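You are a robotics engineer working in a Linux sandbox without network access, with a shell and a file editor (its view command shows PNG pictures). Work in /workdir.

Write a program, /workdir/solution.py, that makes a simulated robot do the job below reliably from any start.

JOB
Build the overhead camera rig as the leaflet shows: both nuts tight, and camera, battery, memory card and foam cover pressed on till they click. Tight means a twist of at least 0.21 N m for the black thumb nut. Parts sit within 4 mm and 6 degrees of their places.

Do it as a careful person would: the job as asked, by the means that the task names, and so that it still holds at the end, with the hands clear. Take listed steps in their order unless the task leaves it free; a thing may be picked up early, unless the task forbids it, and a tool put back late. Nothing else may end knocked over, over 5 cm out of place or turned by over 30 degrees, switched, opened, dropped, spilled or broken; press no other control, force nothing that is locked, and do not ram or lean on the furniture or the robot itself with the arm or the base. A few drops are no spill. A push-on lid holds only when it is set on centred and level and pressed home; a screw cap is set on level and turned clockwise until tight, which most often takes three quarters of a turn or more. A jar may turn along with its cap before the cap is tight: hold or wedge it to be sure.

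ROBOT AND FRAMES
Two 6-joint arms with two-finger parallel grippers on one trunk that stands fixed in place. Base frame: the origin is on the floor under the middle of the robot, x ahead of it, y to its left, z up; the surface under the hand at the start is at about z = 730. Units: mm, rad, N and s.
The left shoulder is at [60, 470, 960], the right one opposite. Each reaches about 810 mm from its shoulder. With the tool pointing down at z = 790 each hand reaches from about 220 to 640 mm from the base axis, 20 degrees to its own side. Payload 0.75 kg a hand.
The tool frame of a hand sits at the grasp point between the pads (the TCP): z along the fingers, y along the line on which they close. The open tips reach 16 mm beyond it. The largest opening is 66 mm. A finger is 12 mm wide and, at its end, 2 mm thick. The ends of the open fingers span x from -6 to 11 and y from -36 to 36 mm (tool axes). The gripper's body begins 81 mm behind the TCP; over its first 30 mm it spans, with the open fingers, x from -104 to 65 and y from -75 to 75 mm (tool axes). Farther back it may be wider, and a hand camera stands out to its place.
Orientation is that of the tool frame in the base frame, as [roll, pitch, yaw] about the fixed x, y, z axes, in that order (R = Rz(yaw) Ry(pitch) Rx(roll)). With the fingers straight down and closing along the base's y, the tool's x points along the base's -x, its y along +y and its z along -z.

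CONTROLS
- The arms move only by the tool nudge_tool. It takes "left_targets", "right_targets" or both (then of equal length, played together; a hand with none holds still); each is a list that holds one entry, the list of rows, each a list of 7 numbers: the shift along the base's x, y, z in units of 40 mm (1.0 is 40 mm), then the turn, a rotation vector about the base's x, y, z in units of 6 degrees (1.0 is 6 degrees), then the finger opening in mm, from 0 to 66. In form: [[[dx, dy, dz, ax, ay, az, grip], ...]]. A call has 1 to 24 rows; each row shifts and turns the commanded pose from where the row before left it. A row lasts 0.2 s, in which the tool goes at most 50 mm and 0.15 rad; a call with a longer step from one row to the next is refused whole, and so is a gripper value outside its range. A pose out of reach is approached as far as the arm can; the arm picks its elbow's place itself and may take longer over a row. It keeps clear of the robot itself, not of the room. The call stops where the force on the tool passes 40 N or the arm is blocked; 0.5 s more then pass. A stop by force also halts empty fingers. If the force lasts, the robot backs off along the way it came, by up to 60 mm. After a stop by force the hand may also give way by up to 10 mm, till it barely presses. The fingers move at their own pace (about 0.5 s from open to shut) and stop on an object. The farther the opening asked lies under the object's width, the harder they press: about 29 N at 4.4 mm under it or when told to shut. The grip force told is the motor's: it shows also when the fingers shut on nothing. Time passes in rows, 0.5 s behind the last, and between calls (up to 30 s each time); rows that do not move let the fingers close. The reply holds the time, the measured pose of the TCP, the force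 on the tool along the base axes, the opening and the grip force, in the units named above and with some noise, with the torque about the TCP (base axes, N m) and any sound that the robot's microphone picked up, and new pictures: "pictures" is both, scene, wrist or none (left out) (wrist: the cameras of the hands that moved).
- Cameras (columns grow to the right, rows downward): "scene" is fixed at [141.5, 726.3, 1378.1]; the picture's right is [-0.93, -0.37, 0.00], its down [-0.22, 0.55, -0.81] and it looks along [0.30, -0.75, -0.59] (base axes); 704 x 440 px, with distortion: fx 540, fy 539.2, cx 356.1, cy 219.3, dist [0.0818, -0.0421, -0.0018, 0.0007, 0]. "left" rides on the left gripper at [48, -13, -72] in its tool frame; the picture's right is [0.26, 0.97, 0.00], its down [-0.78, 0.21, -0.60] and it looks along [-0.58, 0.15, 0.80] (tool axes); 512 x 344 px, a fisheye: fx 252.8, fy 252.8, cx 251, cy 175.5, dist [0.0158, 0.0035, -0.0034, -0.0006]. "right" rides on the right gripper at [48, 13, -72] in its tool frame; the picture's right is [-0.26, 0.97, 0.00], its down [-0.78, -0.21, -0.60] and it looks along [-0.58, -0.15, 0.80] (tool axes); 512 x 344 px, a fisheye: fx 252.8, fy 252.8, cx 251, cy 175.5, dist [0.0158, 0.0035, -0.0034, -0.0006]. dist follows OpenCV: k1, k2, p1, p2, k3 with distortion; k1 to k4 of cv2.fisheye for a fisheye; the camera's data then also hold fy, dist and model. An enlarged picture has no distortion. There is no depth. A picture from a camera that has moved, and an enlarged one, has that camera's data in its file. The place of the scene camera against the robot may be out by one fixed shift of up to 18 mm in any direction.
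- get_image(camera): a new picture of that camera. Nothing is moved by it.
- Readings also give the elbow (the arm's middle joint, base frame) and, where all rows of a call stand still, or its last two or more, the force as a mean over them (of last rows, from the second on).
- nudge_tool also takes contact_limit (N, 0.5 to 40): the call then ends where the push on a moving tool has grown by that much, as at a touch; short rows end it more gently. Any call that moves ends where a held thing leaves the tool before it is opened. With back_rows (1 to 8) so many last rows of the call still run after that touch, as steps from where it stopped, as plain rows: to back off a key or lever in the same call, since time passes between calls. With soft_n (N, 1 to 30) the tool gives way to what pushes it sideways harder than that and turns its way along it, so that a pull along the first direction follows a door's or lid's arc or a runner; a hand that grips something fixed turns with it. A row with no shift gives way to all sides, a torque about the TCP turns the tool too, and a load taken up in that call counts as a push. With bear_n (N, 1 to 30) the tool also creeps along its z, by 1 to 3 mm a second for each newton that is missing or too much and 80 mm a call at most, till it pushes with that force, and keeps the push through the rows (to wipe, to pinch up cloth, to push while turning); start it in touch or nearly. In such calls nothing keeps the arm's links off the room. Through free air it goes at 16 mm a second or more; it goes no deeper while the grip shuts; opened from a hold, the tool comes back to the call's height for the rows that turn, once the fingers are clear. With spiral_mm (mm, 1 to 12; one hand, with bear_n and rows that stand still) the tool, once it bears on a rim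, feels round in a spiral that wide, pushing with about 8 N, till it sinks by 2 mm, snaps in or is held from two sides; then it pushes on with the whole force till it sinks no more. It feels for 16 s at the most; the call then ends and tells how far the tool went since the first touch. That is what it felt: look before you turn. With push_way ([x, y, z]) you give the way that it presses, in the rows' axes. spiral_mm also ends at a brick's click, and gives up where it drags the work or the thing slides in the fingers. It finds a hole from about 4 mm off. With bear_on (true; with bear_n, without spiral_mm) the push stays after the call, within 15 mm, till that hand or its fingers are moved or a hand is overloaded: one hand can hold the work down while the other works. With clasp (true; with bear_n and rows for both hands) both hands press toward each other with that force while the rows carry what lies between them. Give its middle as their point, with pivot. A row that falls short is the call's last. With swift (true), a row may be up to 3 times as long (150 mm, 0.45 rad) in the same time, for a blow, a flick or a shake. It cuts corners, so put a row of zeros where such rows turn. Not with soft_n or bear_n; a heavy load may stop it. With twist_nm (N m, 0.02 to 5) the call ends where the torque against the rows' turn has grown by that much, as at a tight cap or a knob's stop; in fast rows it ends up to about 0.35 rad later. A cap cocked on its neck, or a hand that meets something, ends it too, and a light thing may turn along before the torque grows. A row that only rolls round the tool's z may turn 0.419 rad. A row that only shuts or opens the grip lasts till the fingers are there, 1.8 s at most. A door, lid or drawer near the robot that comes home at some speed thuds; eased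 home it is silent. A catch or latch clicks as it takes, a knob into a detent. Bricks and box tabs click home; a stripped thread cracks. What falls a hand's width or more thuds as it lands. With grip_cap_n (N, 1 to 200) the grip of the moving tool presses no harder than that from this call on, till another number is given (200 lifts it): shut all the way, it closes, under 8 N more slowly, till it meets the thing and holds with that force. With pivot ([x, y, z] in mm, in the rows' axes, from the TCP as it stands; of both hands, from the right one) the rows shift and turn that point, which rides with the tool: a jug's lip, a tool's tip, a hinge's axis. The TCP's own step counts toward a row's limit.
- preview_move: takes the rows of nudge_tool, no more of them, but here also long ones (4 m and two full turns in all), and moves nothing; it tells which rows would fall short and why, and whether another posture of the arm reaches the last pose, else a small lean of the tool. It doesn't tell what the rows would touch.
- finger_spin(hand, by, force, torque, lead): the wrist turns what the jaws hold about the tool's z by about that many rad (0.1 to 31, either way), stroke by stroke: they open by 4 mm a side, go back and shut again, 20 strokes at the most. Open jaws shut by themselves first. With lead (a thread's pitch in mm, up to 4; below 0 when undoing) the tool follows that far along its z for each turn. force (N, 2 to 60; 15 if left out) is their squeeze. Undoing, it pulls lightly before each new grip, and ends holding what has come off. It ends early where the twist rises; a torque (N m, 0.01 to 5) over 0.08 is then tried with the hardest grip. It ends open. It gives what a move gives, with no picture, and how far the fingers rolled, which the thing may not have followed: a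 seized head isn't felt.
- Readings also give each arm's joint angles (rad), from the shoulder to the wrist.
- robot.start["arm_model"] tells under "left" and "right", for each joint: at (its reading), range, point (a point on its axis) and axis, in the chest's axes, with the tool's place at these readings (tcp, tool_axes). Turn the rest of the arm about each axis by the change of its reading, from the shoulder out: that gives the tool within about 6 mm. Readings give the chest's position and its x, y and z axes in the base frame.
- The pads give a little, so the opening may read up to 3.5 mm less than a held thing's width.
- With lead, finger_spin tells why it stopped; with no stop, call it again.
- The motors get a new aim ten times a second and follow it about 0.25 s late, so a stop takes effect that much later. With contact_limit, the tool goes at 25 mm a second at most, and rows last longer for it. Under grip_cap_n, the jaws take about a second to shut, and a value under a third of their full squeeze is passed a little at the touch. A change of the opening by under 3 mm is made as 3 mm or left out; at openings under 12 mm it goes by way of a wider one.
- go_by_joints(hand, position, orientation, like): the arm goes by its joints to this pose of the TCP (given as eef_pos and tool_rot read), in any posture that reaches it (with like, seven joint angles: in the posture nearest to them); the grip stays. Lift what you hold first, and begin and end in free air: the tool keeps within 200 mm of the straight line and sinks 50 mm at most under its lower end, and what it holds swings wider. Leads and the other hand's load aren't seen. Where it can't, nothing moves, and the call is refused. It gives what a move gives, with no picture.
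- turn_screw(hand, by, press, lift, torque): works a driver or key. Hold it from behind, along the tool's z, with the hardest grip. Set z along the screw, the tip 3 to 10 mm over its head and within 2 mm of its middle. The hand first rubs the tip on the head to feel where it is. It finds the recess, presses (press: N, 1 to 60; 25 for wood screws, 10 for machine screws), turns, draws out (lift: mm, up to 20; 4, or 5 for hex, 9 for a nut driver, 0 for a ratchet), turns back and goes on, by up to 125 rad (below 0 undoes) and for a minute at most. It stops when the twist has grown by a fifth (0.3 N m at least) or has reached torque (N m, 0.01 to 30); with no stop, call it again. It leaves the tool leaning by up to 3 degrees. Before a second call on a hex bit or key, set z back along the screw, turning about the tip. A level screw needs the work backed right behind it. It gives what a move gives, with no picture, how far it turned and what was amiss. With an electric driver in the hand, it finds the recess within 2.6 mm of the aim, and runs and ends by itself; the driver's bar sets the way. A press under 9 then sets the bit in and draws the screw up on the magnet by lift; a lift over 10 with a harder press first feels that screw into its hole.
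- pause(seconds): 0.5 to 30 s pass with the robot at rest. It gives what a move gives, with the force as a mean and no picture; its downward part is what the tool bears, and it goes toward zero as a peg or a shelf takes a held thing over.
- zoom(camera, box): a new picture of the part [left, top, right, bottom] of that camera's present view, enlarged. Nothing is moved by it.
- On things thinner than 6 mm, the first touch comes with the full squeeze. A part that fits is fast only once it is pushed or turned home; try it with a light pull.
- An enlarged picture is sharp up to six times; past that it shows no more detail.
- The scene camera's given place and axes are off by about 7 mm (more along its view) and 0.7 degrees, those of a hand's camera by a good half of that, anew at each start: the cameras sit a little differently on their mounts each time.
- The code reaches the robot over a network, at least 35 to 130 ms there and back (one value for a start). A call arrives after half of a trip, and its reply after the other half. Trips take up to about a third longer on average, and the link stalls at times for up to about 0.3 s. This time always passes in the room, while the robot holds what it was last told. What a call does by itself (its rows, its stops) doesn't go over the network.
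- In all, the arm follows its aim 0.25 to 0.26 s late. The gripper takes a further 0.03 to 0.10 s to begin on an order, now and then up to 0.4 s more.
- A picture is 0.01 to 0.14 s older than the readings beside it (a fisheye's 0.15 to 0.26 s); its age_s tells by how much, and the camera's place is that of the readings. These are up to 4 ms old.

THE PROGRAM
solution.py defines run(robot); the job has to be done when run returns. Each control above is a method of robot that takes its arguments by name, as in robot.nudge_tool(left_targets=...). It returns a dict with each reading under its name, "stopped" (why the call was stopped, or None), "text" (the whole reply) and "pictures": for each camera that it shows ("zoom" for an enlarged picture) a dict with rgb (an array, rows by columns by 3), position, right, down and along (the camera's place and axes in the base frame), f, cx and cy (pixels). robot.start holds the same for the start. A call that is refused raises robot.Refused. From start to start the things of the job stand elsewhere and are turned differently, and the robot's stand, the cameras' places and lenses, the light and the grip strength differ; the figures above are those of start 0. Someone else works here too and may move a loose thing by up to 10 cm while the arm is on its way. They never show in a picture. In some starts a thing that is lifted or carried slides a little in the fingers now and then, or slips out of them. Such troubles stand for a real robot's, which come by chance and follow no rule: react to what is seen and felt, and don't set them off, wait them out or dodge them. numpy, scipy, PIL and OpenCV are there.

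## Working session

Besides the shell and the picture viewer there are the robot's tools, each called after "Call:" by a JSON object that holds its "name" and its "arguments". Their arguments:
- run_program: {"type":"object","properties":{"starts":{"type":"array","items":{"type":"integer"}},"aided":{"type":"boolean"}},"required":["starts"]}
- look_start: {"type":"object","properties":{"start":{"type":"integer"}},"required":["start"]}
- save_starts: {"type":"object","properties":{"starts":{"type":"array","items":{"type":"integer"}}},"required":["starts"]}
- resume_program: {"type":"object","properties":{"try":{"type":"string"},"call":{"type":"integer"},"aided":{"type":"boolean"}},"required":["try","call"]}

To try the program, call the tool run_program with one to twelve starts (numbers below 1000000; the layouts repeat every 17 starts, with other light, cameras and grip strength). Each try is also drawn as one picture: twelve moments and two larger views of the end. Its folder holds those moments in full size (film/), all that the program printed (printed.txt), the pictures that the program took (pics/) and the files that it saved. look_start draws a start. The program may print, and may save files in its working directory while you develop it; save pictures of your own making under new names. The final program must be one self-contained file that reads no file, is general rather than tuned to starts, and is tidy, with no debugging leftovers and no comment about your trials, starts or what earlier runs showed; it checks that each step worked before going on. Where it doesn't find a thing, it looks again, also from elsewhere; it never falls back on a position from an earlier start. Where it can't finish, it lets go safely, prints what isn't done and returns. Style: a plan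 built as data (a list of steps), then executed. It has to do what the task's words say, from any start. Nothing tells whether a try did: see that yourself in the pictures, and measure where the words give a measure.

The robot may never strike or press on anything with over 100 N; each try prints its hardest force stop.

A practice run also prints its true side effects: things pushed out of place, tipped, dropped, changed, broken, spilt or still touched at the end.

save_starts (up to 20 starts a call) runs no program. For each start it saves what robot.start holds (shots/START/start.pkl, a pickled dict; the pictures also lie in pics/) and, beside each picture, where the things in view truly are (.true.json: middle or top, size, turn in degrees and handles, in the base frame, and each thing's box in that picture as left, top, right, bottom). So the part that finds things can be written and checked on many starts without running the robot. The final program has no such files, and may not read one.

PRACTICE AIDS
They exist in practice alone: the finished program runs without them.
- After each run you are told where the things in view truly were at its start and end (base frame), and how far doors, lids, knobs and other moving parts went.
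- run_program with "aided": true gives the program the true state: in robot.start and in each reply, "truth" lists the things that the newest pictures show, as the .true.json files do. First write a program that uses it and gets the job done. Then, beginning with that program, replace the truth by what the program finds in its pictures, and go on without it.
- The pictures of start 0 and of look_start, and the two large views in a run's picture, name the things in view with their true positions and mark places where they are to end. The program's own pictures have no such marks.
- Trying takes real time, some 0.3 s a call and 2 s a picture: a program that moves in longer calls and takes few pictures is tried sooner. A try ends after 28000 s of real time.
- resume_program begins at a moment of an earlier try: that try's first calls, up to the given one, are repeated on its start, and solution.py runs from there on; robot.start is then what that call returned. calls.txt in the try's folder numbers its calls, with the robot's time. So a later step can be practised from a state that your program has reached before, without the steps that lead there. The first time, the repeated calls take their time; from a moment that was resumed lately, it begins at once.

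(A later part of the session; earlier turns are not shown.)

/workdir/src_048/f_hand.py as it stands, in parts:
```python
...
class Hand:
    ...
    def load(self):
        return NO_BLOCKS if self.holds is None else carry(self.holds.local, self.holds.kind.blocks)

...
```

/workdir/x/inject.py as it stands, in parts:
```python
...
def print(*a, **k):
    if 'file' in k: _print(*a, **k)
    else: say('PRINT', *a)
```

```bash
cd /workdir && awk -v a=560 -v b=790 '$1>=a && $1<=b' runs/048_start133/log.txt | grep -v "  go \|lead\|push" | cut -c1-170 | head -150; cat runs/048_start133/printed.txt | head -30
```

```text
 569.1 #444     drive l 21 err [-0.1 -0.5  1.4]
 569.1 #445     look l diffuser 0.92 (4.5,1.6)
 570.0 #446     glide l err [-0.1  0.3 -1.9  0.1  0.1 -0.1] F [-1.2  1.3  1.6]
 570.0 #447     look l diffuser 0.89 (1.0,0.2)
 571.9 #448     glide l err [-0.9  0.9 -0.5  0.2  0.  -0.1] F [-1.5 -0.3 -0.4]
 573.5 #449     shut 2.7 (w 4) force 32.7
 575.3 #450     glide l err [-0.7 -0.1  1.4 -0.2 -0.1 -0.2] F [ 0.9 -1.9 -2.3]
 575.3 #451     hold l open 2.7 0.77 0.78 0.78 0.78 0.78 moved [-0.1 -0.2  0.2] [0.1 0.9 0.1]
 575.3 #451   plan diffuser 6.7 pass cpu 1
 575.3 #451   hand_over diffuser at [411.  281.7 787.3]: left tilt 52 at [ 0.1 14.7 44.3] w4 cost 0.1 -> right tilt 60 at [ 0. 14. 58.] w4 cost 3.1
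 581.5 #454     drive l 15 err [0.9 0.  3. ]
 581.5 #455     hold l open 2.7 0.76 0.76 0.76 0.76 0.77 moved [-0.   0.2  0.1] [0.  0.1 0.1]
 584.5 #456     drive r 8 err [-1.8 -0.   0.5]
 584.5 #457     look r diffuser 0.83 (2.9,0.3)
 585.5 #458     glide r err [ 0.5 -0.3  0.3  0.1 -0.1 -0. ] F [-2.9 -2.3 -0.3]
 585.5 #459     look r diffuser 0.79 (0.5,0.2)
 587.1 #460     glide r err [-0.9 -0.   1.9  0.1 -0.1  0.2] F [-2.7 -1.9  0. ]
 588.1 #461     glide r err [ 0.1  0.3  0.7  0.1 -0.  -0.2] F [-0.3  0.   0.3]
 589.7 #462     shut 2.7 (w 4) force 33.1
 592.5 #464     glide l err [ 0.4  0.9  0.1 -0.2 -0.3 -0.1] F [ 2.7 -1.2 -0.1]
 592.5 #465     hold r open 2.7 0.77 0.81 0.81 0.81 0.81 0.81 0.81 0.80 0.81 moved [-0.2 -1.2 -0.5] [-0.5 -3.2  1.5]
 592.5 #465   plan diffuser 0.3 insert cpu 0
 592.5 #465   insert right tilt 59 at [ -0.5 -17.1  57.6] w4 cost 0.3
 598.4 #466     drive r 18 err [-0.7 -1.5 -3.6]
 600.7 #467     drive l 7 err [-0.5  0.1  2.6]
 600.7 #469     hold r open 2.7 0.86 0.85 0.86 0.85 0.85 0.87 0.87 0.87 0.87 0.87 moved [0.  1.7 0.7] [ 0.6  2.9 -0.8]
 600.7 #470     look r diffuser 0.85 (1.3,0.3); right light panel 0.64 (3.4,0.8); right post 0.90 (0.8,0.5)
 600.7 #471     look l diffuser 0.92 (0.4,0.1); right light panel 0.57 (1.2,0.3); right sleeve 0.71 (0.7,0.8)
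 600.7 #471    watch h 8.6 error [8.91 2.75]
 603.5 #472     glide r err [ 0.3  0.4 -0.8  0.2  0.2 -0.1] F [-1.8 -1.4  0.5]
 603.5 #473     look r diffuser 0.86 (0.1,0.0); right light panel 0.62 (1.3,0.2); right post 0.91 (0.5,0.1)
 603.5 #474     look l diffuser 0.88 (0.9,0.1); right light panel 0.56 (0.4,0.1); right sleeve 0.73 (0.2,0.4)
 603.5 #474    watch h 5.1 error [0.75 0.38]
 604.8 #475     glide r err [ 0.3 -0.5 -1.   0.   0.1 -0.1] F [-0.9 -0.7  0.7]
 604.8 #476     look r diffuser 0.86 (0.1,0.0); right light panel 0.60 (0.9,0.1); right post 0.89 (0.6,0.0)
 604.8 #477     look l diffuser 0.90 (0.2,0.0); right light panel 0.54 (0.1,0.1); right sleeve 0.74 (0.1,0.2)
 604.8 #477    watch h 3.0 error [0.92 0.26]
 606.0 #478     glide r err [ 0.8  0.2  1.4  0.2 -0.1  0.1] F [-0.7 -0.6  0.7]
 606.8 #479     glide r err [-0.1 -0.8 -1.3  0.   0.2 -0. ] F [-0.2  0.4  0.7]
 607.6 #480     glide r err [ 0.4 -0.2  0.4  0.1 -0.1 -0.2] F [ 0.  -0.8 -0.8]
 607.6 #480    slide from 50.4 error [0.48 0.25]
 607.6 #480    lowest 8.0
 613.1 #486    slid True to 9.9 error [0.31 0.36]
 613.1 #487     look r 
 615.9 #489     glide r err [-0.1  0.3 -2.3 -0.2  0.3 -0.1] F [ 2.3  2.7 -2.4]
 615.9 #491    seen height 2.2 off [-1.7 -0.3  2.2 -0.9  0.7 -0.1] right light panel 0.70 (1.2,0.1); diffuser 0.70 (1.8,0.9)
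 615.9 #491 STEP 10 bridge cpu 69
 615.9 #491   plan bridge 2.8 pick cpu 0
 615.9 #491   pick bridge at [418.7 -15.2 756.4]: right tilt 38 at [-29.3  -6.7  14.3] w13 cost 2.5
 622.0 #492     drive l 20 err [ 1.  -0.3 -0.2]
 627.1 #493     drive r 21 err [-0.4 -1.3 -2.3]
 627.1 #494     look r bridge 0.73 (1.4,0.1)
 628.1 #495     glide r err [-1.8  0.  -1.  -0.3  0.1  0.1] F [-2.  -1.2  0. ]
 628.1 #496     look r bridge 0.73 (0.3,0.0)
 629.8 #497     glide r err [-1.8 -1.3  0.4 -0.1  0.1  0.2] F [-1.5 -2.5  1.1]
 630.6 #498     glide r err [-0.5  0.  -0.6 -0.1  0.   0.2] F [-2.6 -1.7  1.5]
 632.2 #499     shut 12.2 (w 13) force 22.0
 633.6 #500     glide r err [-0.2 -0.3 -4.9 -0.2  0.1 -0. ] F [ 2.4  2.8 -5.7]
 633.6 #501     hold r open 12.2 0.73 0.71 0.71 0.72 0.73 moved [-0.5 -0.5  0.2] [-0.5 -1.3 -0.3]
 633.6 #501   plan bridge 0.3 insert cpu 0
 633.6 #501   insert right tilt 37 at [-29.8  -7.5  13.5] w13 cost 0.3
 636.7 #502   REPLY stopped in row 8 (right hand): the held thing left the tool; the commanded pose is now the measured one []
 637.5 #503 PRINT trouble: stopped in row 8 (right hand): the held thing left the tool; the commanded pose is now the measured one
 637.5 #503   lose bridge
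 639.5 #505     glide r err [-0.3 -0.3 -0.2 -0.1 -0.   0.1] F [3.4 1.7 0.1]
 642.8 #506     drive l 12 err [ 0.6 -0.1 -1.8]
 642.8 #507   scan left missing ['bridge']
 646.9 #508     drive l 2 err [-0.2 -0.5 -2.3]
 646.9 #509   scan left missing ['bridge']
 652.6 #510     drive l 9 err [ 1.4 -2.2 -2.2]
 652.6 #511     judge bridge wide 0.43/0.46 0.40/0.44 0.40/0.56L 0.36/0.53L [397.  40. 769.]
 652.6 #511   scan left missing ['bridge']
 660.7 #512     drive r 18 err [-3.7 -1.   2. ]
 665.4 #513     drive l 19 err [ 0.8 -0.4  0.4]
 665.4 #514   scan left missing ['bridge']
 670.7 #515     drive l 15 err [-1.2 -0.4 -2.9]
 670.7 #516     judge bridge wide 0.51/0.55 0.47/0.49 0.38/0.59L 0.36/0.58L [397.  38. 769.]
 670.7 #517     judge bridge close 0.48/0.53 0.47/0.53 0.47/0.53 0.44/0.48 [397.  39. 769.]
 670.7 #517   scan left missing ['bridge']
 676.3 #518     drive l 9 err [-0.8 -0.6 -1.5]
 676.3 #519   scan left missing ['bridge']
 681.4 #520     drive r 7 err [-2.5  0.2 -3.3]
 681.4 #521     judge bridge wide 0.47/0.50 0.46/0.50 0.32/0.41L 0.31/0.50L [397.  43. 769.]
 681.4 #522     judge bridge close 0.55/0.54 0.55/0.53 0.54/0.53 0.44/0.57L [397.  43. 769.]
 681.4 #522   scan right missing []
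 681.4 #522   plan bridge 1.6 pick cpu 0
 681.4 #522   pick bridge at [396.8  42.9 755.9]: right tilt 38 at [-29.3  -6.7  14.3] w13 cost 1.3
 688.2 #523     drive r 14 err [1.1 0.2 1.5]
 688.2 #524     look r bridge 0.58 (1.3,0.5)
 689.2 #525     glide r err [ 1.1 -0.6  1.2  0.4 -0.1 -0.2] F [-1.4 -2.9  0.6]
 689.2 #526     look r bridge 0.61 (0.6,0.3)
 690.8 #527     glide r err [ 0.3  0.   1.3  0.3 -0.2  0.2] F [-1.  -1.9  1.2]
 692.4 #528     shut 12.2 (w 13) force 23.0
 693.8 #529     glide r err [-1.1 -1.7 -6.6 -0.9  0.5 -0.1] F [ 1.7  2.1 -5.4]
 693.8 #530     hold r open 12.2 0.53 0.53 0.53 0.54 0.53 moved [-0.3  0.3 -0.1] [-0.4  0.  -1.5]
 693.8 #530   plan bridge 0.3 insert cpu 0
 693.8 #530   insert right tilt 38 at [-29.7  -5.6  13.4] w13 cost 0.3
 697.0 #531   REPLY stopped in row 5 (right hand): the held thing left the tool; the commanded pose is now the measured one ['heard: thud, thud, thud']
 698.0 #532 PRINT trouble: stopped in row 5 (right hand): the held thing left the tool; the commanded pose is now the measured one
 698.0 #532   lose bridge
 700.2 #534     glide r err [ 1.2  0.3  0.9  0.  -0.1 -0.3] F [ 0.1 -1.3 -1. ]
 705.4 #535     drive r 22 err [-0.9  0.3  0.5]
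 705.4 #536   scan right missing ['bridge']
 707.9 #537     drive r 6 err [-0.5  0.5  1.6]
 707.9 #538   scan right missing ['bridge']
 711.4 #539     drive l 11 err [-0.2 -0.8  1.7]
 711.4 #540   scan left missing ['bridge']
 716.0 #541     drive r 14 err [ 0.4 -0.4  0.1]
 716.0 #542   scan right missing ['bridge']
 720.8 #543     drive l 17 err [ 0.7 -0.8  2.8]
 720.8 #544   scan left missing ['bridge']
 723.7 #545     drive l 8 err [ 0.3  0.2 -1.7]
 723.7 #546   scan left missing ['bridge']
 727.6 #547     drive r 14 err [ 0.9 -0.2 -0. ]
 727.6 #548   scan right missing ['bridge']
 730.5 #549     drive l 8 err [-0.3 -0.9  3.3]
 730.5 #550   scan left missing ['bridge']
 734.7 #551     drive r 15 err [-0.2 -0.2 -2.7]
 734.7 #552   scan right missing ['bridge']
 737.4 #553     drive l 7 err [0.8 1.  0.7]
 737.4 #554   scan left missing ['bridge']
 740.9 #555     drive r 12 err [0.2 0.5 1.4]
 740.9 #556   scan right missing ['bridge']
 743.8 #557     drive l 7 err [-0.5 -0.9 -1.3]
 743.8 #558   scan left missing ['bridge']
 743.8 #558    seen height None off [ 0. -0.  0. -0. -0. -0.] foot 0.80 (0.5,0.1); board 0.98 (0.7,0.1); post rack 0.88 (0.3,0.1); diffuser rack 0.79 (0.6,0.1)
 747.3 #559     drive l 12 err [-1.1  1.6  2.5]
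 747.3 #560    seen height None off [ 0.1  0.   0.1 -0.1  0.   0. ] left post 0.78 (2.5,0.2); !bridge 0.26 (4.5,0.4)
 750.5 #561     drive r 9 err [-1.8 -0.5  3. ]
 750.5 #562    seen height None off [-0.2  0.   0.1 -0.  -0.  -0.1] left post 0.65 (2.3,0.2); !bridge 0.31 (2.6,0.4)
 750.5 #562   lose bridge
 750.5 #562 PRINT trouble: the bridge does not show in its place
 755.2 #563     drive r 15 err [-1.3 -0.3 -0.1]
 755.2 #564   scan right missing ['bridge']
 760.8 #565     drive r 22 err [-0.2  0.5  1.1]
 760.8 #566   scan right missing ['bridge']
 768.0 #568     drive r 26 err [-1.7  0.1  1.4]
 771.4 #569     drive l 13 err [-0.5  0.4 -0.3]
 771.4 #570   scan left missing ['bridge']
 778.0 #572     drive l 24 err [ 0.9  1.1 -2.9]
 778.0 #573   scan left missing ['bridge']
 782.6 #574     drive r 17 err [-0.2 -1.  -1.8]
 782.6 #575   scan right missing ['bridge']
 786.8 #576     drive l 14 err [-0.1  0.1 -1.6]
 786.8 #577   scan left missing ['bridge']
 789.9 #578     drive r 9 err [-0.4  0.2 -1.4]
 789.9 #579   scan right missing ['bridge']
gave up bridge
 File "solution.py", line 2628, in mount
    if INJ.unfound >= 2: INJ.unfound = 0; raise Lost('not found')
                                          ^^^^^^^^^^^^^^^^^^^^^^^
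<run_path>.Lost: not found
```

```bash
cd /workdir && cat src/g_cell.py && cat x/hook.py
```

```text
# ---------------------------------------------------------------- moving

class Trouble(Exception):
    """Something did not go as planned; the step is to be tried again from a fresh look."""


class Stopped(Trouble):
    """The robot cut a move short."""


class Lost(Exception):
    """The job cannot go on."""


class Robot:
    """The two arms and the things on the table, and the calls that move the arms."""

    def __init__(self, robot):
        self.robot, self.belief = robot, Belief()
        self.hands = [Hand(self.belief, side, robot.start) for side in ('left', 'right')]
        self.left, self.right = self.hands
        self.things, self.clicked, self.setbacks = [], False, 0

    def other(self, hand):
        return self.right if hand is self.left else self.left

    def take(self, reply):
        for hand in self.hands:
            hand.read(reply)
        self.clicked |= 'snap' in reply['text'] or 'click' in reply['text']
        return reply

    def play(self, aims, hold=0, **limits):
        """Command the poses of each hand, one a row, and then keep still for some rows."""
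        count = max(map(len, aims.values()))
        tracks = {hand: [hand.aim, *poses] for hand, poses in aims.items()}
        tracks = {hand: track + track[-1:] * (count + 1 - len(track)) for hand, track in tracks.items()}
        rows = []
        for k in range(count):
            steps = np.array([gap(track[k], track[k + 1]) for track in tracks.values()])
            pieces = int(max(norm(steps[:, :3], 1).max() / 49, norm(steps[:, 3:], 1).max() / 0.148)) + 1
            rows += [steps / pieces] * pieces
        rows = np.array(rows + [np.zeros((len(aims), 6))] * hold)
        rows = np.round(rows / np.r_[[40] * 3, [np.radians(6)] * 3], 7)
        for first in range(0, len(rows), 24):
            reply = self.take(self.robot.nudge_tool(**limits, **{
                hand.side + '_targets': [[[*map(float, row), float(hand.grip)] for row in rows[first:first + 24, i]]]
                for i, hand in enumerate(aims)}))
            if reply['stopped']:
                for hand in aims:
                    hand.adrift = True
                    self.go(hand, hand.q)
                raise Stopped(reply['stopped'])
        for hand, track in tracks.items():
            hand.aim = track[-1]

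    def drive(self, hand, qs):
        """A long move through free air along joint readings: by rows, but by the joints where a posture is singular."""
        awkward = [singular(a) or singular(b) for a, b in zip([hand.q, *qs], qs)]
        for by_joints, indices in itertools.groupby(range(len(qs)), awkward.__getitem__):
            stretch = [qs[k] for k in indices]
            for part in np.array_split(stretch, (len(stretch) + 4) // 5 if by_joints else 1):
                if not (by_joints and self.go(hand, part[-1])):
                    if hand.adrift:
                        self.go(hand, hand.q)
                    self.play({hand: hand.commands(part, hand.q)}, 1)
                if norm(gap(hand.T, hand.frames(part[-1])[-1])[:3]) > 35 or np.abs(hand.q - part[-1]).max() > 0.3:
                    hand.adrift = True
                    raise Trouble('the %s arm did not get where it was sent' % hand.side)
        hand.learn(qs[max(len(qs) - 4, 0)])

    def go(self, hand, q):
        """Give the arm an absolute command to go by its joints to q, so that its commanded pose is known; False if refused."""
        hand.way = np.zeros(6)
        aim, like = hand.command(q), np.insert(q * hand.senses, 2, 0)
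        try:
            self.take(self.robot.go_by_joints(hand=hand.side, position=aim[:3, 3].tolist(), like=like.tolist(),
                                              orientation=Rotation.from_matrix(aim[:3, :3]).as_euler('xyz').tolist()))
        except self.robot.Refused:
            hand.aim = hand.command(hand.q) if hand.adrift else hand.aim
            return False
        hand.aim, hand.adrift = aim, False
        return True

    def glide(self, goals, pace=15.0, free=True):
        """Short straight moves to true tool poses."""
        before = {hand: hand.q for hand in goals}
        self.play({hand: hand.commands(hand.line(goal, pace), hand.q) for hand, goal in goals.items()})
        for hand in goals if free else ():
            hand.learn(before[hand])

    def lead(self, hand, start, goals, pace=8.0, push=None, **limits):
        """Command straight moves on from the posture start, whatever holds the hand back; gives the posture aimed at."""
        qs = []
        for goal in goals:
            qs += hand.line(goal, pace, qs[-1] if qs else start)
        self.play({hand: hand.commands(qs, start, push)}, **limits)
        return qs[-1]

    def set_grip(self, hand, opening, rows=2):
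        hand.grip = float(np.clip(opening, 0, WIDEST))
        self.play({hand: []}, rows)
# dev harness: logging, overlays, state saving / resuming
import pickle, io, os, time, json, traceback, functools
np.set_printoptions(precision=2, suppress=True, linewidth=220)
OPT = json.load(open('/workdir/opt.json'))
_log = open('log.txt', 'w', buffering=1)
class D: calls = 0; shots = 0; t = 0.0; last = None; drawn = None; rows = []
def say(*a): print('%6.1f #%d' % (D.t, D.calls), *a, file=_log)
def r1(v): return np.round(np.asarray(v, float), 1)
class Link:
    def __init__(s, robot): s.robot, s.Refused, s.start = robot, robot.Refused, robot.start
    def __getattr__(s, n):
        def f(**k):
            try: r = getattr(s.robot, n)(**k); D.calls += 1
            except s.Refused as e: say('  REFUSED', n, e); raise
            if 'time' in r:
                D.t = r['time']; D.last = r
                odd = [l for l in r['text'].splitlines() if not l.startswith(('time', 'left', 'right', 'chest', 'stopped', 'stops so far'))]
                if odd or r['stopped']: say('  REPLY', r['stopped'], odd)
                D.rows.append((D.calls, n, k, {a: b for a, b in r.items() if a not in ('text', 'pictures')}))
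            return r
        return f
def flush_picture():
    if D.drawn is not None and D.drawn[1]:
        pic, items, name = D.drawn; im = np.ascontiguousarray((255 * (pic.rgb[..., ::-1] / 255.) ** 0.75).astype(np.uint8))
        for pts, ok in items:
            for u, v in pic.project(pts).round().astype(int):
                if 0 <= u < 512 and 0 <= v < 512: im[v, u] = (0, 255, 0) if ok else (255, 0, 255)
        os.makedirs('o', exist_ok=True); cv2.imwrite('o/%s.jpg' % name, cv2.rotate(im, cv2.ROTATE_180), [1, 92])
    D.drawn = None
_snap, _sight, _fit = Watcher.snap, Watcher.sight, Picture.fit
def snap(self, hand, *a, **k):
    flush_picture(); p = _snap(self, hand, *a, **k); D.drawn = (p, [], '%04d%s' % (D.calls, hand.side[0])); p.call = D.calls
    D.rows.append((D.calls, 'view', hand.side, {t.name + str(i): inv(hand.camera.T) @ t.T for i, t in enumerate(self.things) if t.known}))
    return p
def fit(self, *a, **k): D.fit = _fit(self, *a, **k); return D.fit
def sight(self, hand, picture, thing, *a):
    before = inv(hand.camera.T) @ thing.T; D.fit = None; r = _sight(self, hand, picture, thing, *a)
    if D.fit is not None:
        g = gap(before, inv(hand.camera.T) @ thing.T if r else D.fit.T)
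        if D.drawn and len(D.fit.points): D.drawn[1].append((D.fit.points, r))
        picture.notes = getattr(picture, 'notes', []) + ['%s%s %.2f (%.1f,%.1f)' % ('' if r else '!', thing.name, D.fit.score, norm(g[:3]), np.degrees(norm(g[3:])))]
    return r
Watcher.snap, Watcher.sight, Picture.fit = snap, sight, fit
def traced(cls, name, before=None, after=None):
    f = getattr(cls, name)
    @functools.wraps(f)
    def g(self, *a, **k):
        if before: say(before(self, *a, **k))
        r = f(self, *a, **k)
        if after: say(after(self, r, *a, **k))
        return r
    setattr(cls, name, g)
def tilt(g): return int(round(np.degrees(np.arccos(np.clip(-g[2, 2], -1, 1))) * np.sign(-g[2, 0] + 1e-9)))
def hs(h): return '%s tilt %d at %s w%d cost %.1f' % (h.hand.side, tilt(h.grasp), r1(h.grasp[:3, 3]), h.width, h.cost)
def notes(self, r, hand, *a, **k): return '    look %s ' % hand.side[0] + '; '.join(getattr(D.drawn[0], 'notes', []))
traced(Watcher, 'look', after=notes)
traced(Handler, 'inspect', after=notes)
traced(Robot, 'drive', after=lambda s, r, h, q: '    drive %s %d err %s' % (h.side[0], len(q), r1(gap(h.frames(q[-1])[-1], h.T)[:3])))
traced(Fitter, 'twist', after=lambda s, r, seat, hold, height, a, b, testing: '   twist %s h %.1f %d..%d/%d borne %.2f grip %.1f %.1f' % ('TEST' * bool(testing), height, a, r[0], b, r[1], seat.hand.opening, seat.hand.squeeze))
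traced(Planner, 'turning_hold', after=lambda s, r, t, *a: '  turning %s swing %s' % (hs(r), s.swing(r, t)))
traced(Robot, 'go', after=lambda s, r, h, q: '    go %s q4 %.2f err %s dq %s' % (h.side[0], q[4], r1(gap(h.frames(q)[-1], h.T)[:3]), h.q - q))
traced(Finder, 'take_bearings', after=notes)
traced(Finder, 'scan', after=lambda s, r, hand, *a, **k: '  scan %s missing %s' % (hand.side, [t.name for t in s.things if not t.known]))
for n in ('pick', 'set_down', 'hand_over'): traced(Handler, n, before=lambda s, t, *h, n=n: '  %s %s at %s: %s' % (n, t.name, r1(t.T[:3, 3]), ' -> '.join(map(hs, h))))
traced(Handler, 'lay_aside', before=lambda s, t, h: '  lay_aside %s' % t.name)
traced(Fitter, 'insert', before=lambda s, st, t, h: '  insert %s' % hs(h))
traced(Handler, 'shut', after=lambda s, r, h, t: '    shut %.1f (w %d) force %.1f' % (h.opening, h.hold.width, D.last[h.side + '_grip_force']))
traced(Robot, 'glide', after=lambda s, r, goals, *a, **k: '    glide ' + ' '.join('%s err %s F %s' % (h.side[0], r1(gap(g, h.T) * [1, 1, 1, 57, 57, 57]), r1(h.force)) for h, g in goals.items()))
traced(Robot, 'lead', after=lambda s, r, h, q, g, *a, **k: '    lead%d z %.1f err %s F %s M %s' % (len(g), g[-1][2, 3], r1(gap(g[-1], h.T) * [1, 1, 1, 57, 57, 57]), r1(h.force), h.moment))
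traced(Fitter, 'slide_in', before=lambda s, seat: '   slide from %.1f error %s' % (seat.height, np.round(seat.error(), 2)), after=lambda s, r, seat: '   slid %s to %.1f error %s' % (r, seat.height, np.round(seat.error(), 2)))
traced(Fitter, 'seen_height', after=lambda s, r, t, b, p, l: '   seen height %s off %s %s' % (r and r1(r), r1(gap(p, t.T) * [1, 1, 1, 57, 57, 57]), '; '.join(getattr(D.drawn[0], 'notes', []))))
traced(Fitter, 'lowest', after=lambda s, r, *a: '   lowest %s' % r)
_ch = Handler.check_hold
def check_hold(self, hand, eye=None):
    before = hand.holds.local; D.scores = []
    try: return _ch(self, hand, eye)
    finally:
        if D.drawn and D.scores:
            f = max(D.scores, key=lambda f: f.score)
            if len(f.points): D.drawn[1].append((f.points, f.score > GOOD_FIT))
        say('    hold', hand.side[0], 'open %.1f' % hand.opening, ' '.join('%.2f' % f.score for f in D.scores), 'moved', r1(gap(before, hand.holds.local)[3:] * 57), r1(gap(inv(before), inv(hand.holds.local))[:3]))
Handler.check_hold = check_hold
_match = Watcher.match
def match(self, *a):
    f = _match(self, *a)
    if f is not None and hasattr(D, 'scores'): D.scores.append(f)
    return f
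Watcher.match = match
traced(Fitter, 'press_home', after=lambda s, r, seat: '   pressed %s to %.1f error %s' % (r, seat.height, np.round(seat.error(), 2)))
_learn = Hand.learn
def learn(self, before):
    lag = nearest(solve(self.shoulder, self.aim), self.q) - self.q
    t = self.holds
    D.rows.append((D.calls, 'lag', self.side, dict(kind=t and NAMES[id(t.kind)], q=self.q, before=before, lag=lag, way=self.way, bias=self.bias, force=self.force, point=None if t is None else t.centre)))
    _learn(self, before)
Hand.learn = learn
_play = Robot.play
def play(self, aims, hold=0, **k):
    _play(self, aims, hold, **k)
    if hold == 3 and all(aims.values()):
        for h in aims: say('    push F', r1(h.force), 'M', h.moment, 'at', r1(h.T[:3, 3]))
Robot.play = play
_judge = Finder.judge
def judge(self, hand, picture, thing, guesses, tumbled):
    r = _judge(self, hand, picture, thing, guesses, tumbled)
    if r and r[0][0] > 0.3:
        say('    judge', thing.name, 'wide' if guesses[0][1] is None else 'close', ' '.join('%.2f/%.2f%s' % (w, f.score, 'L' * l) for w, T, f, l in r[:4]), np.round(carry(hand.camera.T @ r[0][2].T, thing.kind.shape.centre)))
        if D.drawn and len(r[0][2].points): D.drawn[1].append((r[0][2].points, r[0][0] > SURE_FIT))
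    return r
Finder.judge = judge
traced(Fitter, 'watch', after=lambda s, r, seat, eye: '   watch h %.1f error %s' % (seat.height - seat.step.depth, np.round(seat.error(), 2)))
NAMES = {id(v): k for k, v in list(globals().items()) if isinstance(v, (Kind, type)) and k[0].isupper()}
class Saver(pickle.Pickler):
    def persistent_id(s, o):
        if isinstance(o, Link): return 'link'
        if isinstance(o, Kind): return NAMES[id(o)]
    def reducer_override(s, o):
        if isinstance(o, type) and id(o) in NAMES and o.__module__ == Kind.__module__: return eval, (NAMES[id(o)],)
        return NotImplemented
def save(rig, k):
    os.makedirs('state', exist_ok=True); Saver(open('state/%02d.pkl' % k, 'wb')).dump((rig, k, D.calls, D.t))
    pickle.dump(D.rows, open('rows.pkl', 'wb'))
def restore(path, link):
    class U(pickle.Unpickler):
        def persistent_load(s, p): return link if p == 'link' else globals()[p]
        def find_class(s, m, n): return (lambda name: globals()[name]) if n == 'eval' else super().find_class(m, n)
    return U(open(path, 'rb')).load()
_print = print
def print(*a, **k):
    _print(*a, **k)
    if 'file' not in k: say('PRINT', *a)
def run(robot):
    link = Link(robot); first = -2
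    if robot.start['time'] > 0:
        rig, first, D.calls, D.t = restore('/workdir/' + OPT['resume'], link); first -= 2
        if 'fix' in globals(): fix(rig)
    else: rig = Fitter(link)
    k = first - 1
    try:
        for k in range(first, OPT.get('until', len(PLAN) + 2) - 2):
            save(rig, k + 2); say('STEP', k + 2, PLAN[k].name if k >= 0 else ('survey', 'foot')[k], 'cpu %.0f' % time.process_time())
            if k + 2 in OPT.get('skip', []): continue
            carry_out(rig, *([rig.survey], [rig.draw_foot])[k] if k < 0 else (rig.tighten if PLAN[k].finish == 'screw' else rig.mount, PLAN[k]))
        save(rig, min(k + 3, 98)); say('END', k + 3)
        if k + 1 == len(PLAN): carry_out(rig, rig.withdraw)
    except Exception:
        say(traceback.format_exc()[-900:]); _print(traceback.format_exc()[-200:]); save(rig, 99)
    try:
        if 'extra' in globals(): extra(rig)
    except Exception:
        say(traceback.format_exc()[-900:])
    flush_picture(); pickle.dump(D.rows, open('rows.pkl', 'wb'))
    for t in rig.things: open('belief.txt', 'a').write('%s %s %s %.1f %.1f\n' % (t.name, t.known, r1(t.centre), yaw_of(t.T), lean_of(t.T)))
    for t in []: say('  belief', t.name, t.known, r1(t.centre), round(yaw_of(t.T), 1), round(lean_of(t.T), 1))
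```

```bash
cd /workdir && for s in 124 125 126 129 130 131 133 135; do echo == $s; grep "shut" runs/048_start$s/log.txt | grep -v PRINT | awk '{printf "%s/%s:%s ", $4, $6, $8}' | tr -d ')'; echo; done; grep -n "gripping\|def squeeze\|squeeze" src/f_hand.py
```

```text
== 124
19.3/20:25.1 19.1/20:32.9 19.1/20:32.6 29.0/30:32.5 29.2/30:32.7 29.0/30:32.4 29.2/30:32.0 29.4/30:32.8 57.1/58:32.1 29.4/30:32.8 2.7/4:32.7 2.7/4:32.7 12.2/13:20.5 28.1/29:32.6 28.1/29:32.1 28.6/29:32.5 55.4/55:27.5 55.9/56:33.4 2.7/4:32.8 17.0/18:24.6 16.8/18:22.4 22.1/33:12.8 22.3/33:12.1 
== 125
35.9/36:27.8 35.9/36:27.1 19.3/20:33.3 19.3/20:33.4 19.1/20:33.4 29.2/30:32.6 29.2/30:31.8 29.2/30:32.6 29.2/30:32.7 29.4/30:32.4 57.1/58:32.5 29.2/30:32.5 29.4/30:32.9 29.4/30:32.9 2.7/4:32.7 2.7/4:33.0 2.7/4:33.0 12.2/13:21.1 28.8/29:33.0 28.1/29:32.1 55.4/55:28.2 55.9/56:32.7 2.7/4:33.1 17.0/18:24.1 16.8/18:22.3 21.4/33:12.2 
== 126
19.4/20:28.7 19.4/20:29.5 19.4/20:29.2 29.0/30:28.3 29.1/30:28.2 29.3/30:29.0 29.3/30:28.6 29.4/30:28.7 29.4/30:28.8 2.9/4:28.6 2.9/4:29.1 2.9/4:29.3 12.2/13:18.4 28.6/29:28.5 28.5/29:28.3 28.2/29:29.3 28.6/29:28.9 55.5/55:24.4 55.8/56:29.1 2.9/4:29.2 17.1/18:21.7 17.0/18:20.1 22.2/33:11.0 
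== 129
35.9/36:33.0 35.9/36:33.2 19.2/20:32.7 19.2/20:33.1 19.2/20:33.3 28.9/30:32.4 28.9/30:32.8 28.9/30:32.7 28.9/30:32.5 29.1/30:32.5 29.1/30:32.9 57.2/58:32.2 29.5/30:32.8 2.8/4:33.0 2.8/4:33.1 2.8/4:33.1 12.2/13:21.5 12.2/13:24.3 28.7/29:32.9 28.7/29:32.7 28.9/29:27.6 55.4/55:28.0 55.5/55:27.2 55.9/56:32.7 56.0/56:26.3 2.8/4:33.2 17.1/18:24.8 16.8/18:22.3 17.7/33:24.4 
== 130
36.0/36:32.1 36.0/36:25.6 19.4/20:32.0 19.4/20:32.0 19.4/20:32.2 28.9/30:31.2 29.2/30:31.5 57.5/58:31.9 29.2/30:31.8 57.1/58:31.7 29.6/30:31.5 2.7/4:31.8 2.7/4:32.1 46.9/48:31.9 2.7/4:31.6 12.2/13:21.1 28.6/29:31.6 28.9/29:31.9 55.4/55:27.1 55.8/56:32.0 55.8/56:31.7 2.7/4:32.8 17.0/18:23.9 16.7/18:21.8 21.8/33:13.2 
== 131
36.0/36:26.6 36.0/36:33.4 19.0/20:33.3 19.0/20:33.2 19.0/20:32.8 29.2/30:32.6 28.9/30:32.6 29.2/30:32.3 29.2/30:32.6 57.1/58:32.9 57.1/58:32.8 29.6/30:32.9 2.7/4:33.1 2.7/4:33.3 46.9/48:32.0 2.7/4:32.8 12.2/13:21.6 28.2/29:32.9 28.2/29:32.6 28.2/29:32.5 28.6/29:32.6 28.6/29:32.5 28.6/29:26.4 55.4/55:27.7 55.8/56:33.1 55.8/56:32.9 2.7/4:32.5 17.0/18:25.1 16.7/18:22.2 21.8/33:13.1 21.8/33:13.9 
== 133
35.7/36:32.8 35.7/36:33.3 19.4/20:32.6 19.4/20:32.8 17.5/20:27.1 28.9/30:32.7 28.9/30:32.8 34.6/36:32.3 28.9/30:32.3 28.9/30:32.1 29.6/30:32.6 29.3/30:32.4 29.6/30:32.0 2.7/4:32.9 2.7/4:32.7 2.7/4:33.1 12.2/13:22.0 12.2/13:23.0 
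== 135
36.0/36:23.5 36.0/36:29.0 19.2/20:28.8 19.2/20:28.8 19.2/20:28.9 29.0/30:28.5 29.0/30:29.0 57.4/58:28.5 29.4/30:28.4 57.4/58:28.5 29.4/30:28.8 2.8/4:28.8 2.8/4:29.3 2.8/4:28.7 12.2/13:20.0 29.0/29:28.4 29.0/29:28.9 28.3/29:28.7 28.3/29:28.8 55.6/55:23.9 55.6/56:29.4 56.0/56:22.9 2.8/4:29.1 17.1/18:20.9 16.8/18:19.2 21.7/33:10.4 22.0/33:12.9 
134:        self.opening, self.squeeze = reply[self.side + '_gripper_width'], reply[self.side + '_grip_force']
192:    def gripping(self):
193:        return self.squeeze > 2.5 and self.opening > 0.3 * self.hold.width
```

```bash
cd /workdir && grep -H "left the tool" runs/04[468]_start*/log.txt | grep REPLY | cut -c1-200; grep -H -A3 "pick bridge" runs/04[468]_start*/log.txt | grep "pick bridge" | cut -c1-170
```

```text
runs/044_start105/log.txt:1074.0 #648   REPLY stopped in row 9 (right hand): the held thing left the tool; the commanded pose is now the measured one []
runs/044_start108/log.txt:1160.1 #684   REPLY stopped in row 21 (right hand): the held thing left the tool; the commanded pose is now the measured one []
runs/044_start108/log.txt:1248.7 #752   REPLY stopped in row 10 (right hand): the held thing left the tool; the commanded pose is now the measured one []
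runs/044_start110/log.txt:1526.5 #1012   REPLY stopped in row 3 (right hand): the held thing left the tool; the commanded pose is now the measured one ['stops so far: 1, the hardest at 50 N']
runs/044_start110/log.txt:1528.1 #1013   REPLY stopped (right hand): the held thing left the tool; the commanded pose is now the measured one ['stops so far: 1, the hardest at 50 N']
runs/046_start114/log.txt: 569.0 #483   REPLY stopped in row 13 (right hand): the held thing left the tool; the commanded pose is now the measured one ['heard: thud']
runs/046_start119/log.txt: 483.2 #382   REPLY stopped in row 7 (left hand): the held thing left the tool; the commanded pose is now the measured one []
runs/046_start123/log.txt:1676.6 #1097   REPLY stopped in row 4 (right hand): the held thing left the tool; the commanded pose is now the measured one []
runs/046_start123/log.txt:1677.6 #1098   REPLY stopped (right hand): the held thing left the tool; the commanded pose is now the measured one []
runs/048_start129/log.txt:1426.6 #1009   REPLY stopped in row 4 (right hand): the held thing left the tool; the commanded pose is now the measured one []
runs/048_start133/log.txt: 636.7 #502   REPLY stopped in row 8 (right hand): the held thing left the tool; the commanded pose is now the measured one []
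runs/048_start133/log.txt: 697.0 #531   REPLY stopped in row 5 (right hand): the held thing left the tool; the commanded pose is now the measured one ['heard: thud, thud, thud']
runs/048_start134/log.txt:1238.5 #767   REPLY stopped in row 12 (right hand): the held thing left the tool; the commanded pose is now the measured one []
runs/048_start135/log.txt:1256.3 #803   REPLY stopped in row 16 (right hand): the held thing left the tool; the commanded pose is now the measured one []
runs/048_start135/log.txt:2387.1 #1127   REPLY stopped in row 8 (right hand): the held thing left the tool; the commanded pose is now the measured one []
runs/048_start135/log.txt:2990.3 #1444   REPLY stopped in row 9 (right hand): the held thing left the tool; the commanded pose is now the measured one []
runs/044_start100/log.txt: 660.6 #510   pick bridge at [362.9 -57.  755.8]: right tilt -23 at [-29.3  -6.8  10.7] w13 cost 1.9
runs/044_start102/log.txt: 484.8 #385   pick bridge at [360.3 -21.5 756.2]: right tilt -23 at [-29.3  -6.8  10.7] w13 cost 1.7
runs/044_start105/log.txt: 530.5 #418   pick bridge at [367.2 -70.2 756.1]: right tilt -15 at [-29.3  -5.8  11.3] w13 cost 1.5
runs/044_start108/log.txt: 532.6 #437   pick bridge at [369.  -20.2 756.1]: right tilt -23 at [-29.3  -6.8  10.7] w13 cost 1.7
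runs/044_start109/log.txt: 557.2 #433   pick bridge at [364.2 -71.1 756. ]: right tilt -23 at [-29.3  -6.8  10.7] w13 cost 1.9
runs/044_start110/log.txt: 584.4 #461   pick bridge at [419.6 -20.6 756.1]: right tilt -30 at [-29.3  -9.7  12.3] w13 cost 2.2
runs/046_start112/log.txt: 614.0 #492   pick bridge at [408.5 -20.  755.9]: right tilt 30 at [-29.3  -5.3  14.8] w13 cost 2.4
runs/046_start113/log.txt: 507.5 #428   pick bridge at [417.9 -11.4 756.1]: right tilt 38 at [-29.3  -6.7  14.3] w13 cost 2.7
runs/046_start114/log.txt: 510.4 #436   pick bridge at [418.7 -25.1 755.9]: right tilt -30 at [-29.3  -9.7  12.3] w13 cost 2.1
runs/046_start116/log.txt: 489.2 #425   pick bridge at [419.  -22.1 756.1]: right tilt -30 at [-29.3  -9.7  12.3] w13 cost 2.1
runs/046_start117/log.txt: 592.2 #474   pick bridge at [362.2 -54.9 756.4]: right tilt -23 at [-29.3  -6.8  10.7] w13 cost 1.8
runs/046_start120/log.txt: 530.7 #458   pick bridge at [363.4  -5.2 756.2]: right tilt 23 at [-29.3  -3.4  12.1] w13 cost 1.9
runs/046_start121/log.txt: 644.2 #523   pick bridge at [462.8 -51.1 756.1]: right tilt 38 at [-29.3  -6.7  14.3] w13 cost 2.8
runs/046_start122/log.txt: 559.3 #462   pick bridge at [365.7 -73.8 756. ]: right tilt -15 at [-29.3  -5.8  11.3] w13 cost 1.5
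runs/046_start123/log.txt: 561.6 #452   pick bridge at [422.  -18.2 755.9]: right tilt 38 at [-29.3  -6.7  14.3] w13 cost 2.6
runs/048_start124/log.txt: 557.7 #435   pick bridge at [364.9 -67.2 755.9]: right tilt -15 at [-29.3  -5.8  11.3] w13 cost 1.5
runs/048_start125/log.txt: 668.7 #549   pick bridge at [369.5 -19.9 755.9]: right tilt -23 at [-29.3  -6.8  10.7] w13 cost 1.8
runs/048_start126/log.txt: 566.3 #462   pick bridge at [371.2 -70.  756. ]: right tilt 23 at [-29.3  -3.9  15.1] w13 cost 2.0
runs/048_start128/log.txt: 526.5 #408   pick bridge at [412.  -18.6 755.8]: right tilt -30 at [-29.3  -9.7  12.3] w13 cost 2.2
runs/048_start128/log.txt: 545.7 #418   pick bridge at [412.2 -18.8 755.8]: right tilt -30 at [-29.3  -9.7  12.3] w13 cost 2.2
runs/048_start128/log.txt: 569.3 #435   pick bridge at [ 410.2 -157.1  757.8]: right tilt 38 at [-29.3  -6.7  14.3] w13 cost 1.9
runs/048_start129/log.txt: 563.7 #473   pick bridge at [411.7 -17.3 756.1]: right tilt 30 at [-29.3  -5.3  14.8] w13 cost 2.3
runs/048_start129/log.txt: 596.1 #492   pick bridge at [439.2  27.9 756. ]: right tilt 30 at [-29.3  -4.4  11.8] w13 cost 0.9
runs/048_start130/log.txt: 564.6 #447   pick bridge at [417.9  -8.6 756. ]: right tilt 38 at [-29.3  -6.7  14.3] w13 cost 2.7
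runs/048_start131/log.txt: 531.8 #465   pick bridge at [418.1 -26.1 755.9]: right tilt -30 at [-29.3  -9.7  12.3] w13 cost 2.1
runs/048_start132/log.txt: 518.9 #423   pick bridge at [358.8 -76.8 756.5]: right tilt -15 at [-29.3  -5.8  11.3] w13 cost 1.6
runs/048_start133/log.txt: 615.9 #491   pick bridge at [418.7 -15.2 756.4]: right tilt 38 at [-29.3  -6.7  14.3] w13 cost 2.5
runs/048_start133/log.txt: 681.4 #522   pick bridge at [396.8  42.9 755.9]: right tilt 38 at [-29.3  -6.7  14.3] w13 cost 1.3
runs/048_start134/log.txt: 631.3 #481   pick bridge at [366.  -56.2 756.3]: right tilt -23 at [-29.3  -6.8  10.7] w13 cost 1.9
runs/048_start135/log.txt: 724.9 #551   pick bridge at [416.9 -22.6 755.9]: right tilt 38 at [-29.3  -6.7  14.3] w13 cost 2.7
```

```bash
cd /workdir && cat > x/t_g.py <<'E'
import pickle,sys
import numpy as np
np.set_printoptions(precision=1,suppress=True,linewidth=200)
run,a,b=sys.argv[1],int(sys.argv[2]),int(sys.argv[3])
for c,n,k,r in pickle.load(open('runs/%s/rows.pkl'%run,'rb')):
    if a<=c<=b and n in('nudge_tool','go_by_joints'):
        h='right' if 'right_targets' in k or k.get('hand')=='right' else 'left'
        rows=np.array(k.get(h+'_targets',[[[0]*7]])[0])
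        print(c,n,h,len(rows),'cmd',rows[-1,6],'open',r[h+'_gripper_width'],'force',r[h+'_grip_force'],r[h+'_eef_pos'],r['time'],r['stopped'])
        if len(sys.argv)>4: print(np.c_[rows[:,:3]*40,rows[:,3:6]*6])
E
./py x/t_g.py 048_start133 498 503 v; ./py x/t_g.py 048_start133 528 532 v;  ./py x/t_g.py 048_start130 453 462
```

```text
498 nudge_tool right 1 cmd 29.5 open 29.6 force 0.1 [392.0, -25.2, 768.0] 630.6 None
[[ 1.8 -0.6 -0.2 -0.  -0.1 -0.1]]
499 nudge_tool right 4 cmd 5.5 open 12.2 force 22.0 [392.1, -24.7, 768.2] 632.2 None
[[0. 0. 0. 0. 0. 0.]
 [0. 0. 0. 0. 0. 0.]
 [0. 0. 0. 0. 0. 0.]
 [0. 0. 0. 0. 0. 0.]]
500 nudge_tool right 4 cmd 5.5 open 12.2 force 21.9 [391.7, -25.3, 788.1] 633.6 None
[[-0.2  1.8 20.   1.  -0.8  0.5]
 [-0.2 -0.2  6.2 -0.   0.   0. ]
 [-0.2 -0.2  6.2 -0.   0.   0. ]
 [-0.2 -0.2  6.2 -0.   0.   0. ]]
502 nudge_tool right 24 cmd 5.5 open 5.7 force 0.0 [460.1, -0.9, 977.1] 636.7 stopped in row 8 (right hand): the held thing left the tool; the commanded pose is now the measured one
[[ 12.2   9.   25.7   2.8   0.8  -0.5]
 [  6.5   6.   25.1   2.1   1.3  -0.1]
 [  5.6   4.4  25.4   1.9   1.2   0. ]
 [  4.8   2.8  25.5   1.7   1.2   0.1]
 [ 12.8   1.1  28.5   2.7  -0.1  -1.7]
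 [ 11.8  -0.7  28.6   2.5  -0.3  -1.4]
 [ 10.6  -2.   29.    2.5  -0.3  -1.3]
 [  9.3  -3.3  29.2   2.5  -0.3  -1.2]
 [  7.9  -4.5  29.4   2.4  -0.4  -1.1]
 [  6.5  -5.6  29.4   2.4  -0.4  -1. ]
 [  5.1  -6.7  29.4   2.3  -0.5  -0.9]
 [  3.5  -7.7  29.2   2.3  -0.5  -0.7]
 [  2.   -8.5  28.9   2.2  -0.6  -0.6]
 [  0.5  -9.3  28.5   2.1  -0.6  -0.5]
 [ -1.1 -10.   28.    2.   -0.7  -0.4]
 [ -2.7 -10.6  27.4   2.   -0.7  -0.4]
 [  8.5  13.4 -44.9  -5.4   0.9   1.3]
 [  2.9   6.7 -30.1  -4.6  -0.1   1.1]
 [  2.1   5.5 -30.2  -4.6  -0.    1.2]
 [  1.3   4.2 -30.2  -4.6  -0.    1.2]
 [  0.6   2.9 -30.   -4.7  -0.    1.3]
 [ -0.    1.6 -29.7  -4.7  -0.    1.4]
 [ -0.6   0.3 -29.3  -4.7  -0.    1.4]
 [ -0.8  -0.5 -20.2  -3.3  -0.    1. ]]
503 go_by_joints right 1 cmd 0 open 5.7 force 0.0 [459.9, -0.4, 978.2] 637.5 None
[[0 0 0 0 0 0]]
528 nudge_tool right 4 cmd 5.5 open 12.2 force 23.0 [370.2, 33.8, 768.3] 692.4 None
[[0. 0. 0. 0. 0. 0.]
 [0. 0. 0. 0. 0. 0.]
 [0. 0. 0. 0. 0. 0.]
 [0. 0. 0. 0. 0. 0.]]
529 nudge_tool right 4 cmd 5.5 open 12.2 force 22.8 [369.0, 31.8, 786.5] 693.8 None
[[ 1.9  1.6 21.6  0.7 -0.7 -0.2]
 [-0.1 -0.3  6.2 -0.  -0.  -0. ]
 [-0.1 -0.3  6.2 -0.  -0.  -0. ]
 [-0.1 -0.3  6.2 -0.  -0.  -0. ]]
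531 nudge_tool right 24 cmd 5.5 open 5.3 force 0.0 [373.8, -39.8, 900.3] 697.0 stopped in row 5 (right hand): the held thing left the tool; the commanded pose is now the measured one
[[  1.1 -17.   18.3  -1.1  -2.7   3.9]
 [ -0.7 -15.5  21.4  -0.7  -2.8   3.8]
 [ -1.8 -16.6  20.2  -0.7  -2.8   3.8]
 [  1.1 -17.1  24.9   0.6  -0.5   2. ]
 [ -0.5 -18.3  23.7   0.5  -0.7   2.1]
 [ -2.3 -18.9  22.5   0.5  -0.8   2.2]
 [ -4.1 -19.3  21.3   0.5  -0.9   2.2]
 [ -5.8 -19.6  20.1   0.5  -1.    2.2]
 [ -1.8 -12.8  18.1   1.4  -0.4   0.6]
 [ -2.9 -12.9  17.6   1.4  -0.5   0.6]
 [  2.8  10.7  21.6   6.5  -1.6  -2. ]
 [  3.    7.7  22.1   6.1  -1.4  -2.2]
 [  4.    4.8  22.3   5.7  -1.3  -2.6]
 [  4.8   1.8  22.    5.4  -1.2  -2.9]
 [ 24.   26.3  -3.2  -1.4   2.6  -4.1]
 [ 19.6  23.1   5.3   0.2   1.4  -4.5]
 [ 17.5  24.5   7.6   1.4   1.   -4.4]
 [ 14.6  25.7   9.9   2.6   0.7  -4.2]
 [ 10.9  26.6  12.    3.7   0.5  -3.7]
 [  6.5  27.2  13.7   4.8   0.4  -3. ]
 [  1.7  27.2  15.1   5.7   0.3  -2.2]
 [ 14.2  -9.2 -28.3  -6.4   2.4   2.2]
 [  9.9 -10.4 -26.7  -5.9   2.5   2.7]
 [  7.7 -13.2 -25.6  -5.5   2.7   3. ]]
532 go_by_joints right 1 cmd 0 open 5.3 force 0.1 [374.3, -39.9, 901.1] 698.0 None
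[[0 0 0 0 0 0]]
453 nudge_tool right 4 cmd 29.5 open 29.9 force 0.0 [391.5, -22.3, 772.8] 578.2 None
454 nudge_tool right 4 cmd 5.5 open 12.2 force 21.1 [392.9, -21.1, 773.0] 579.8 None
455 nudge_tool right 4 cmd 5.5 open 12.2 force 21.2 [391.8, -20.7, 794.4] 581.2 None
457 nudge_tool right 14 cmd 5.5 open 12.2 force 21.1 [509.4, -35.7, 997.4] 585.5 None
458 nudge_tool left 10 cmd 66.0 open 63.9 force 0.1 [475.5, 145.9, 1028.4] 588.2 None
```

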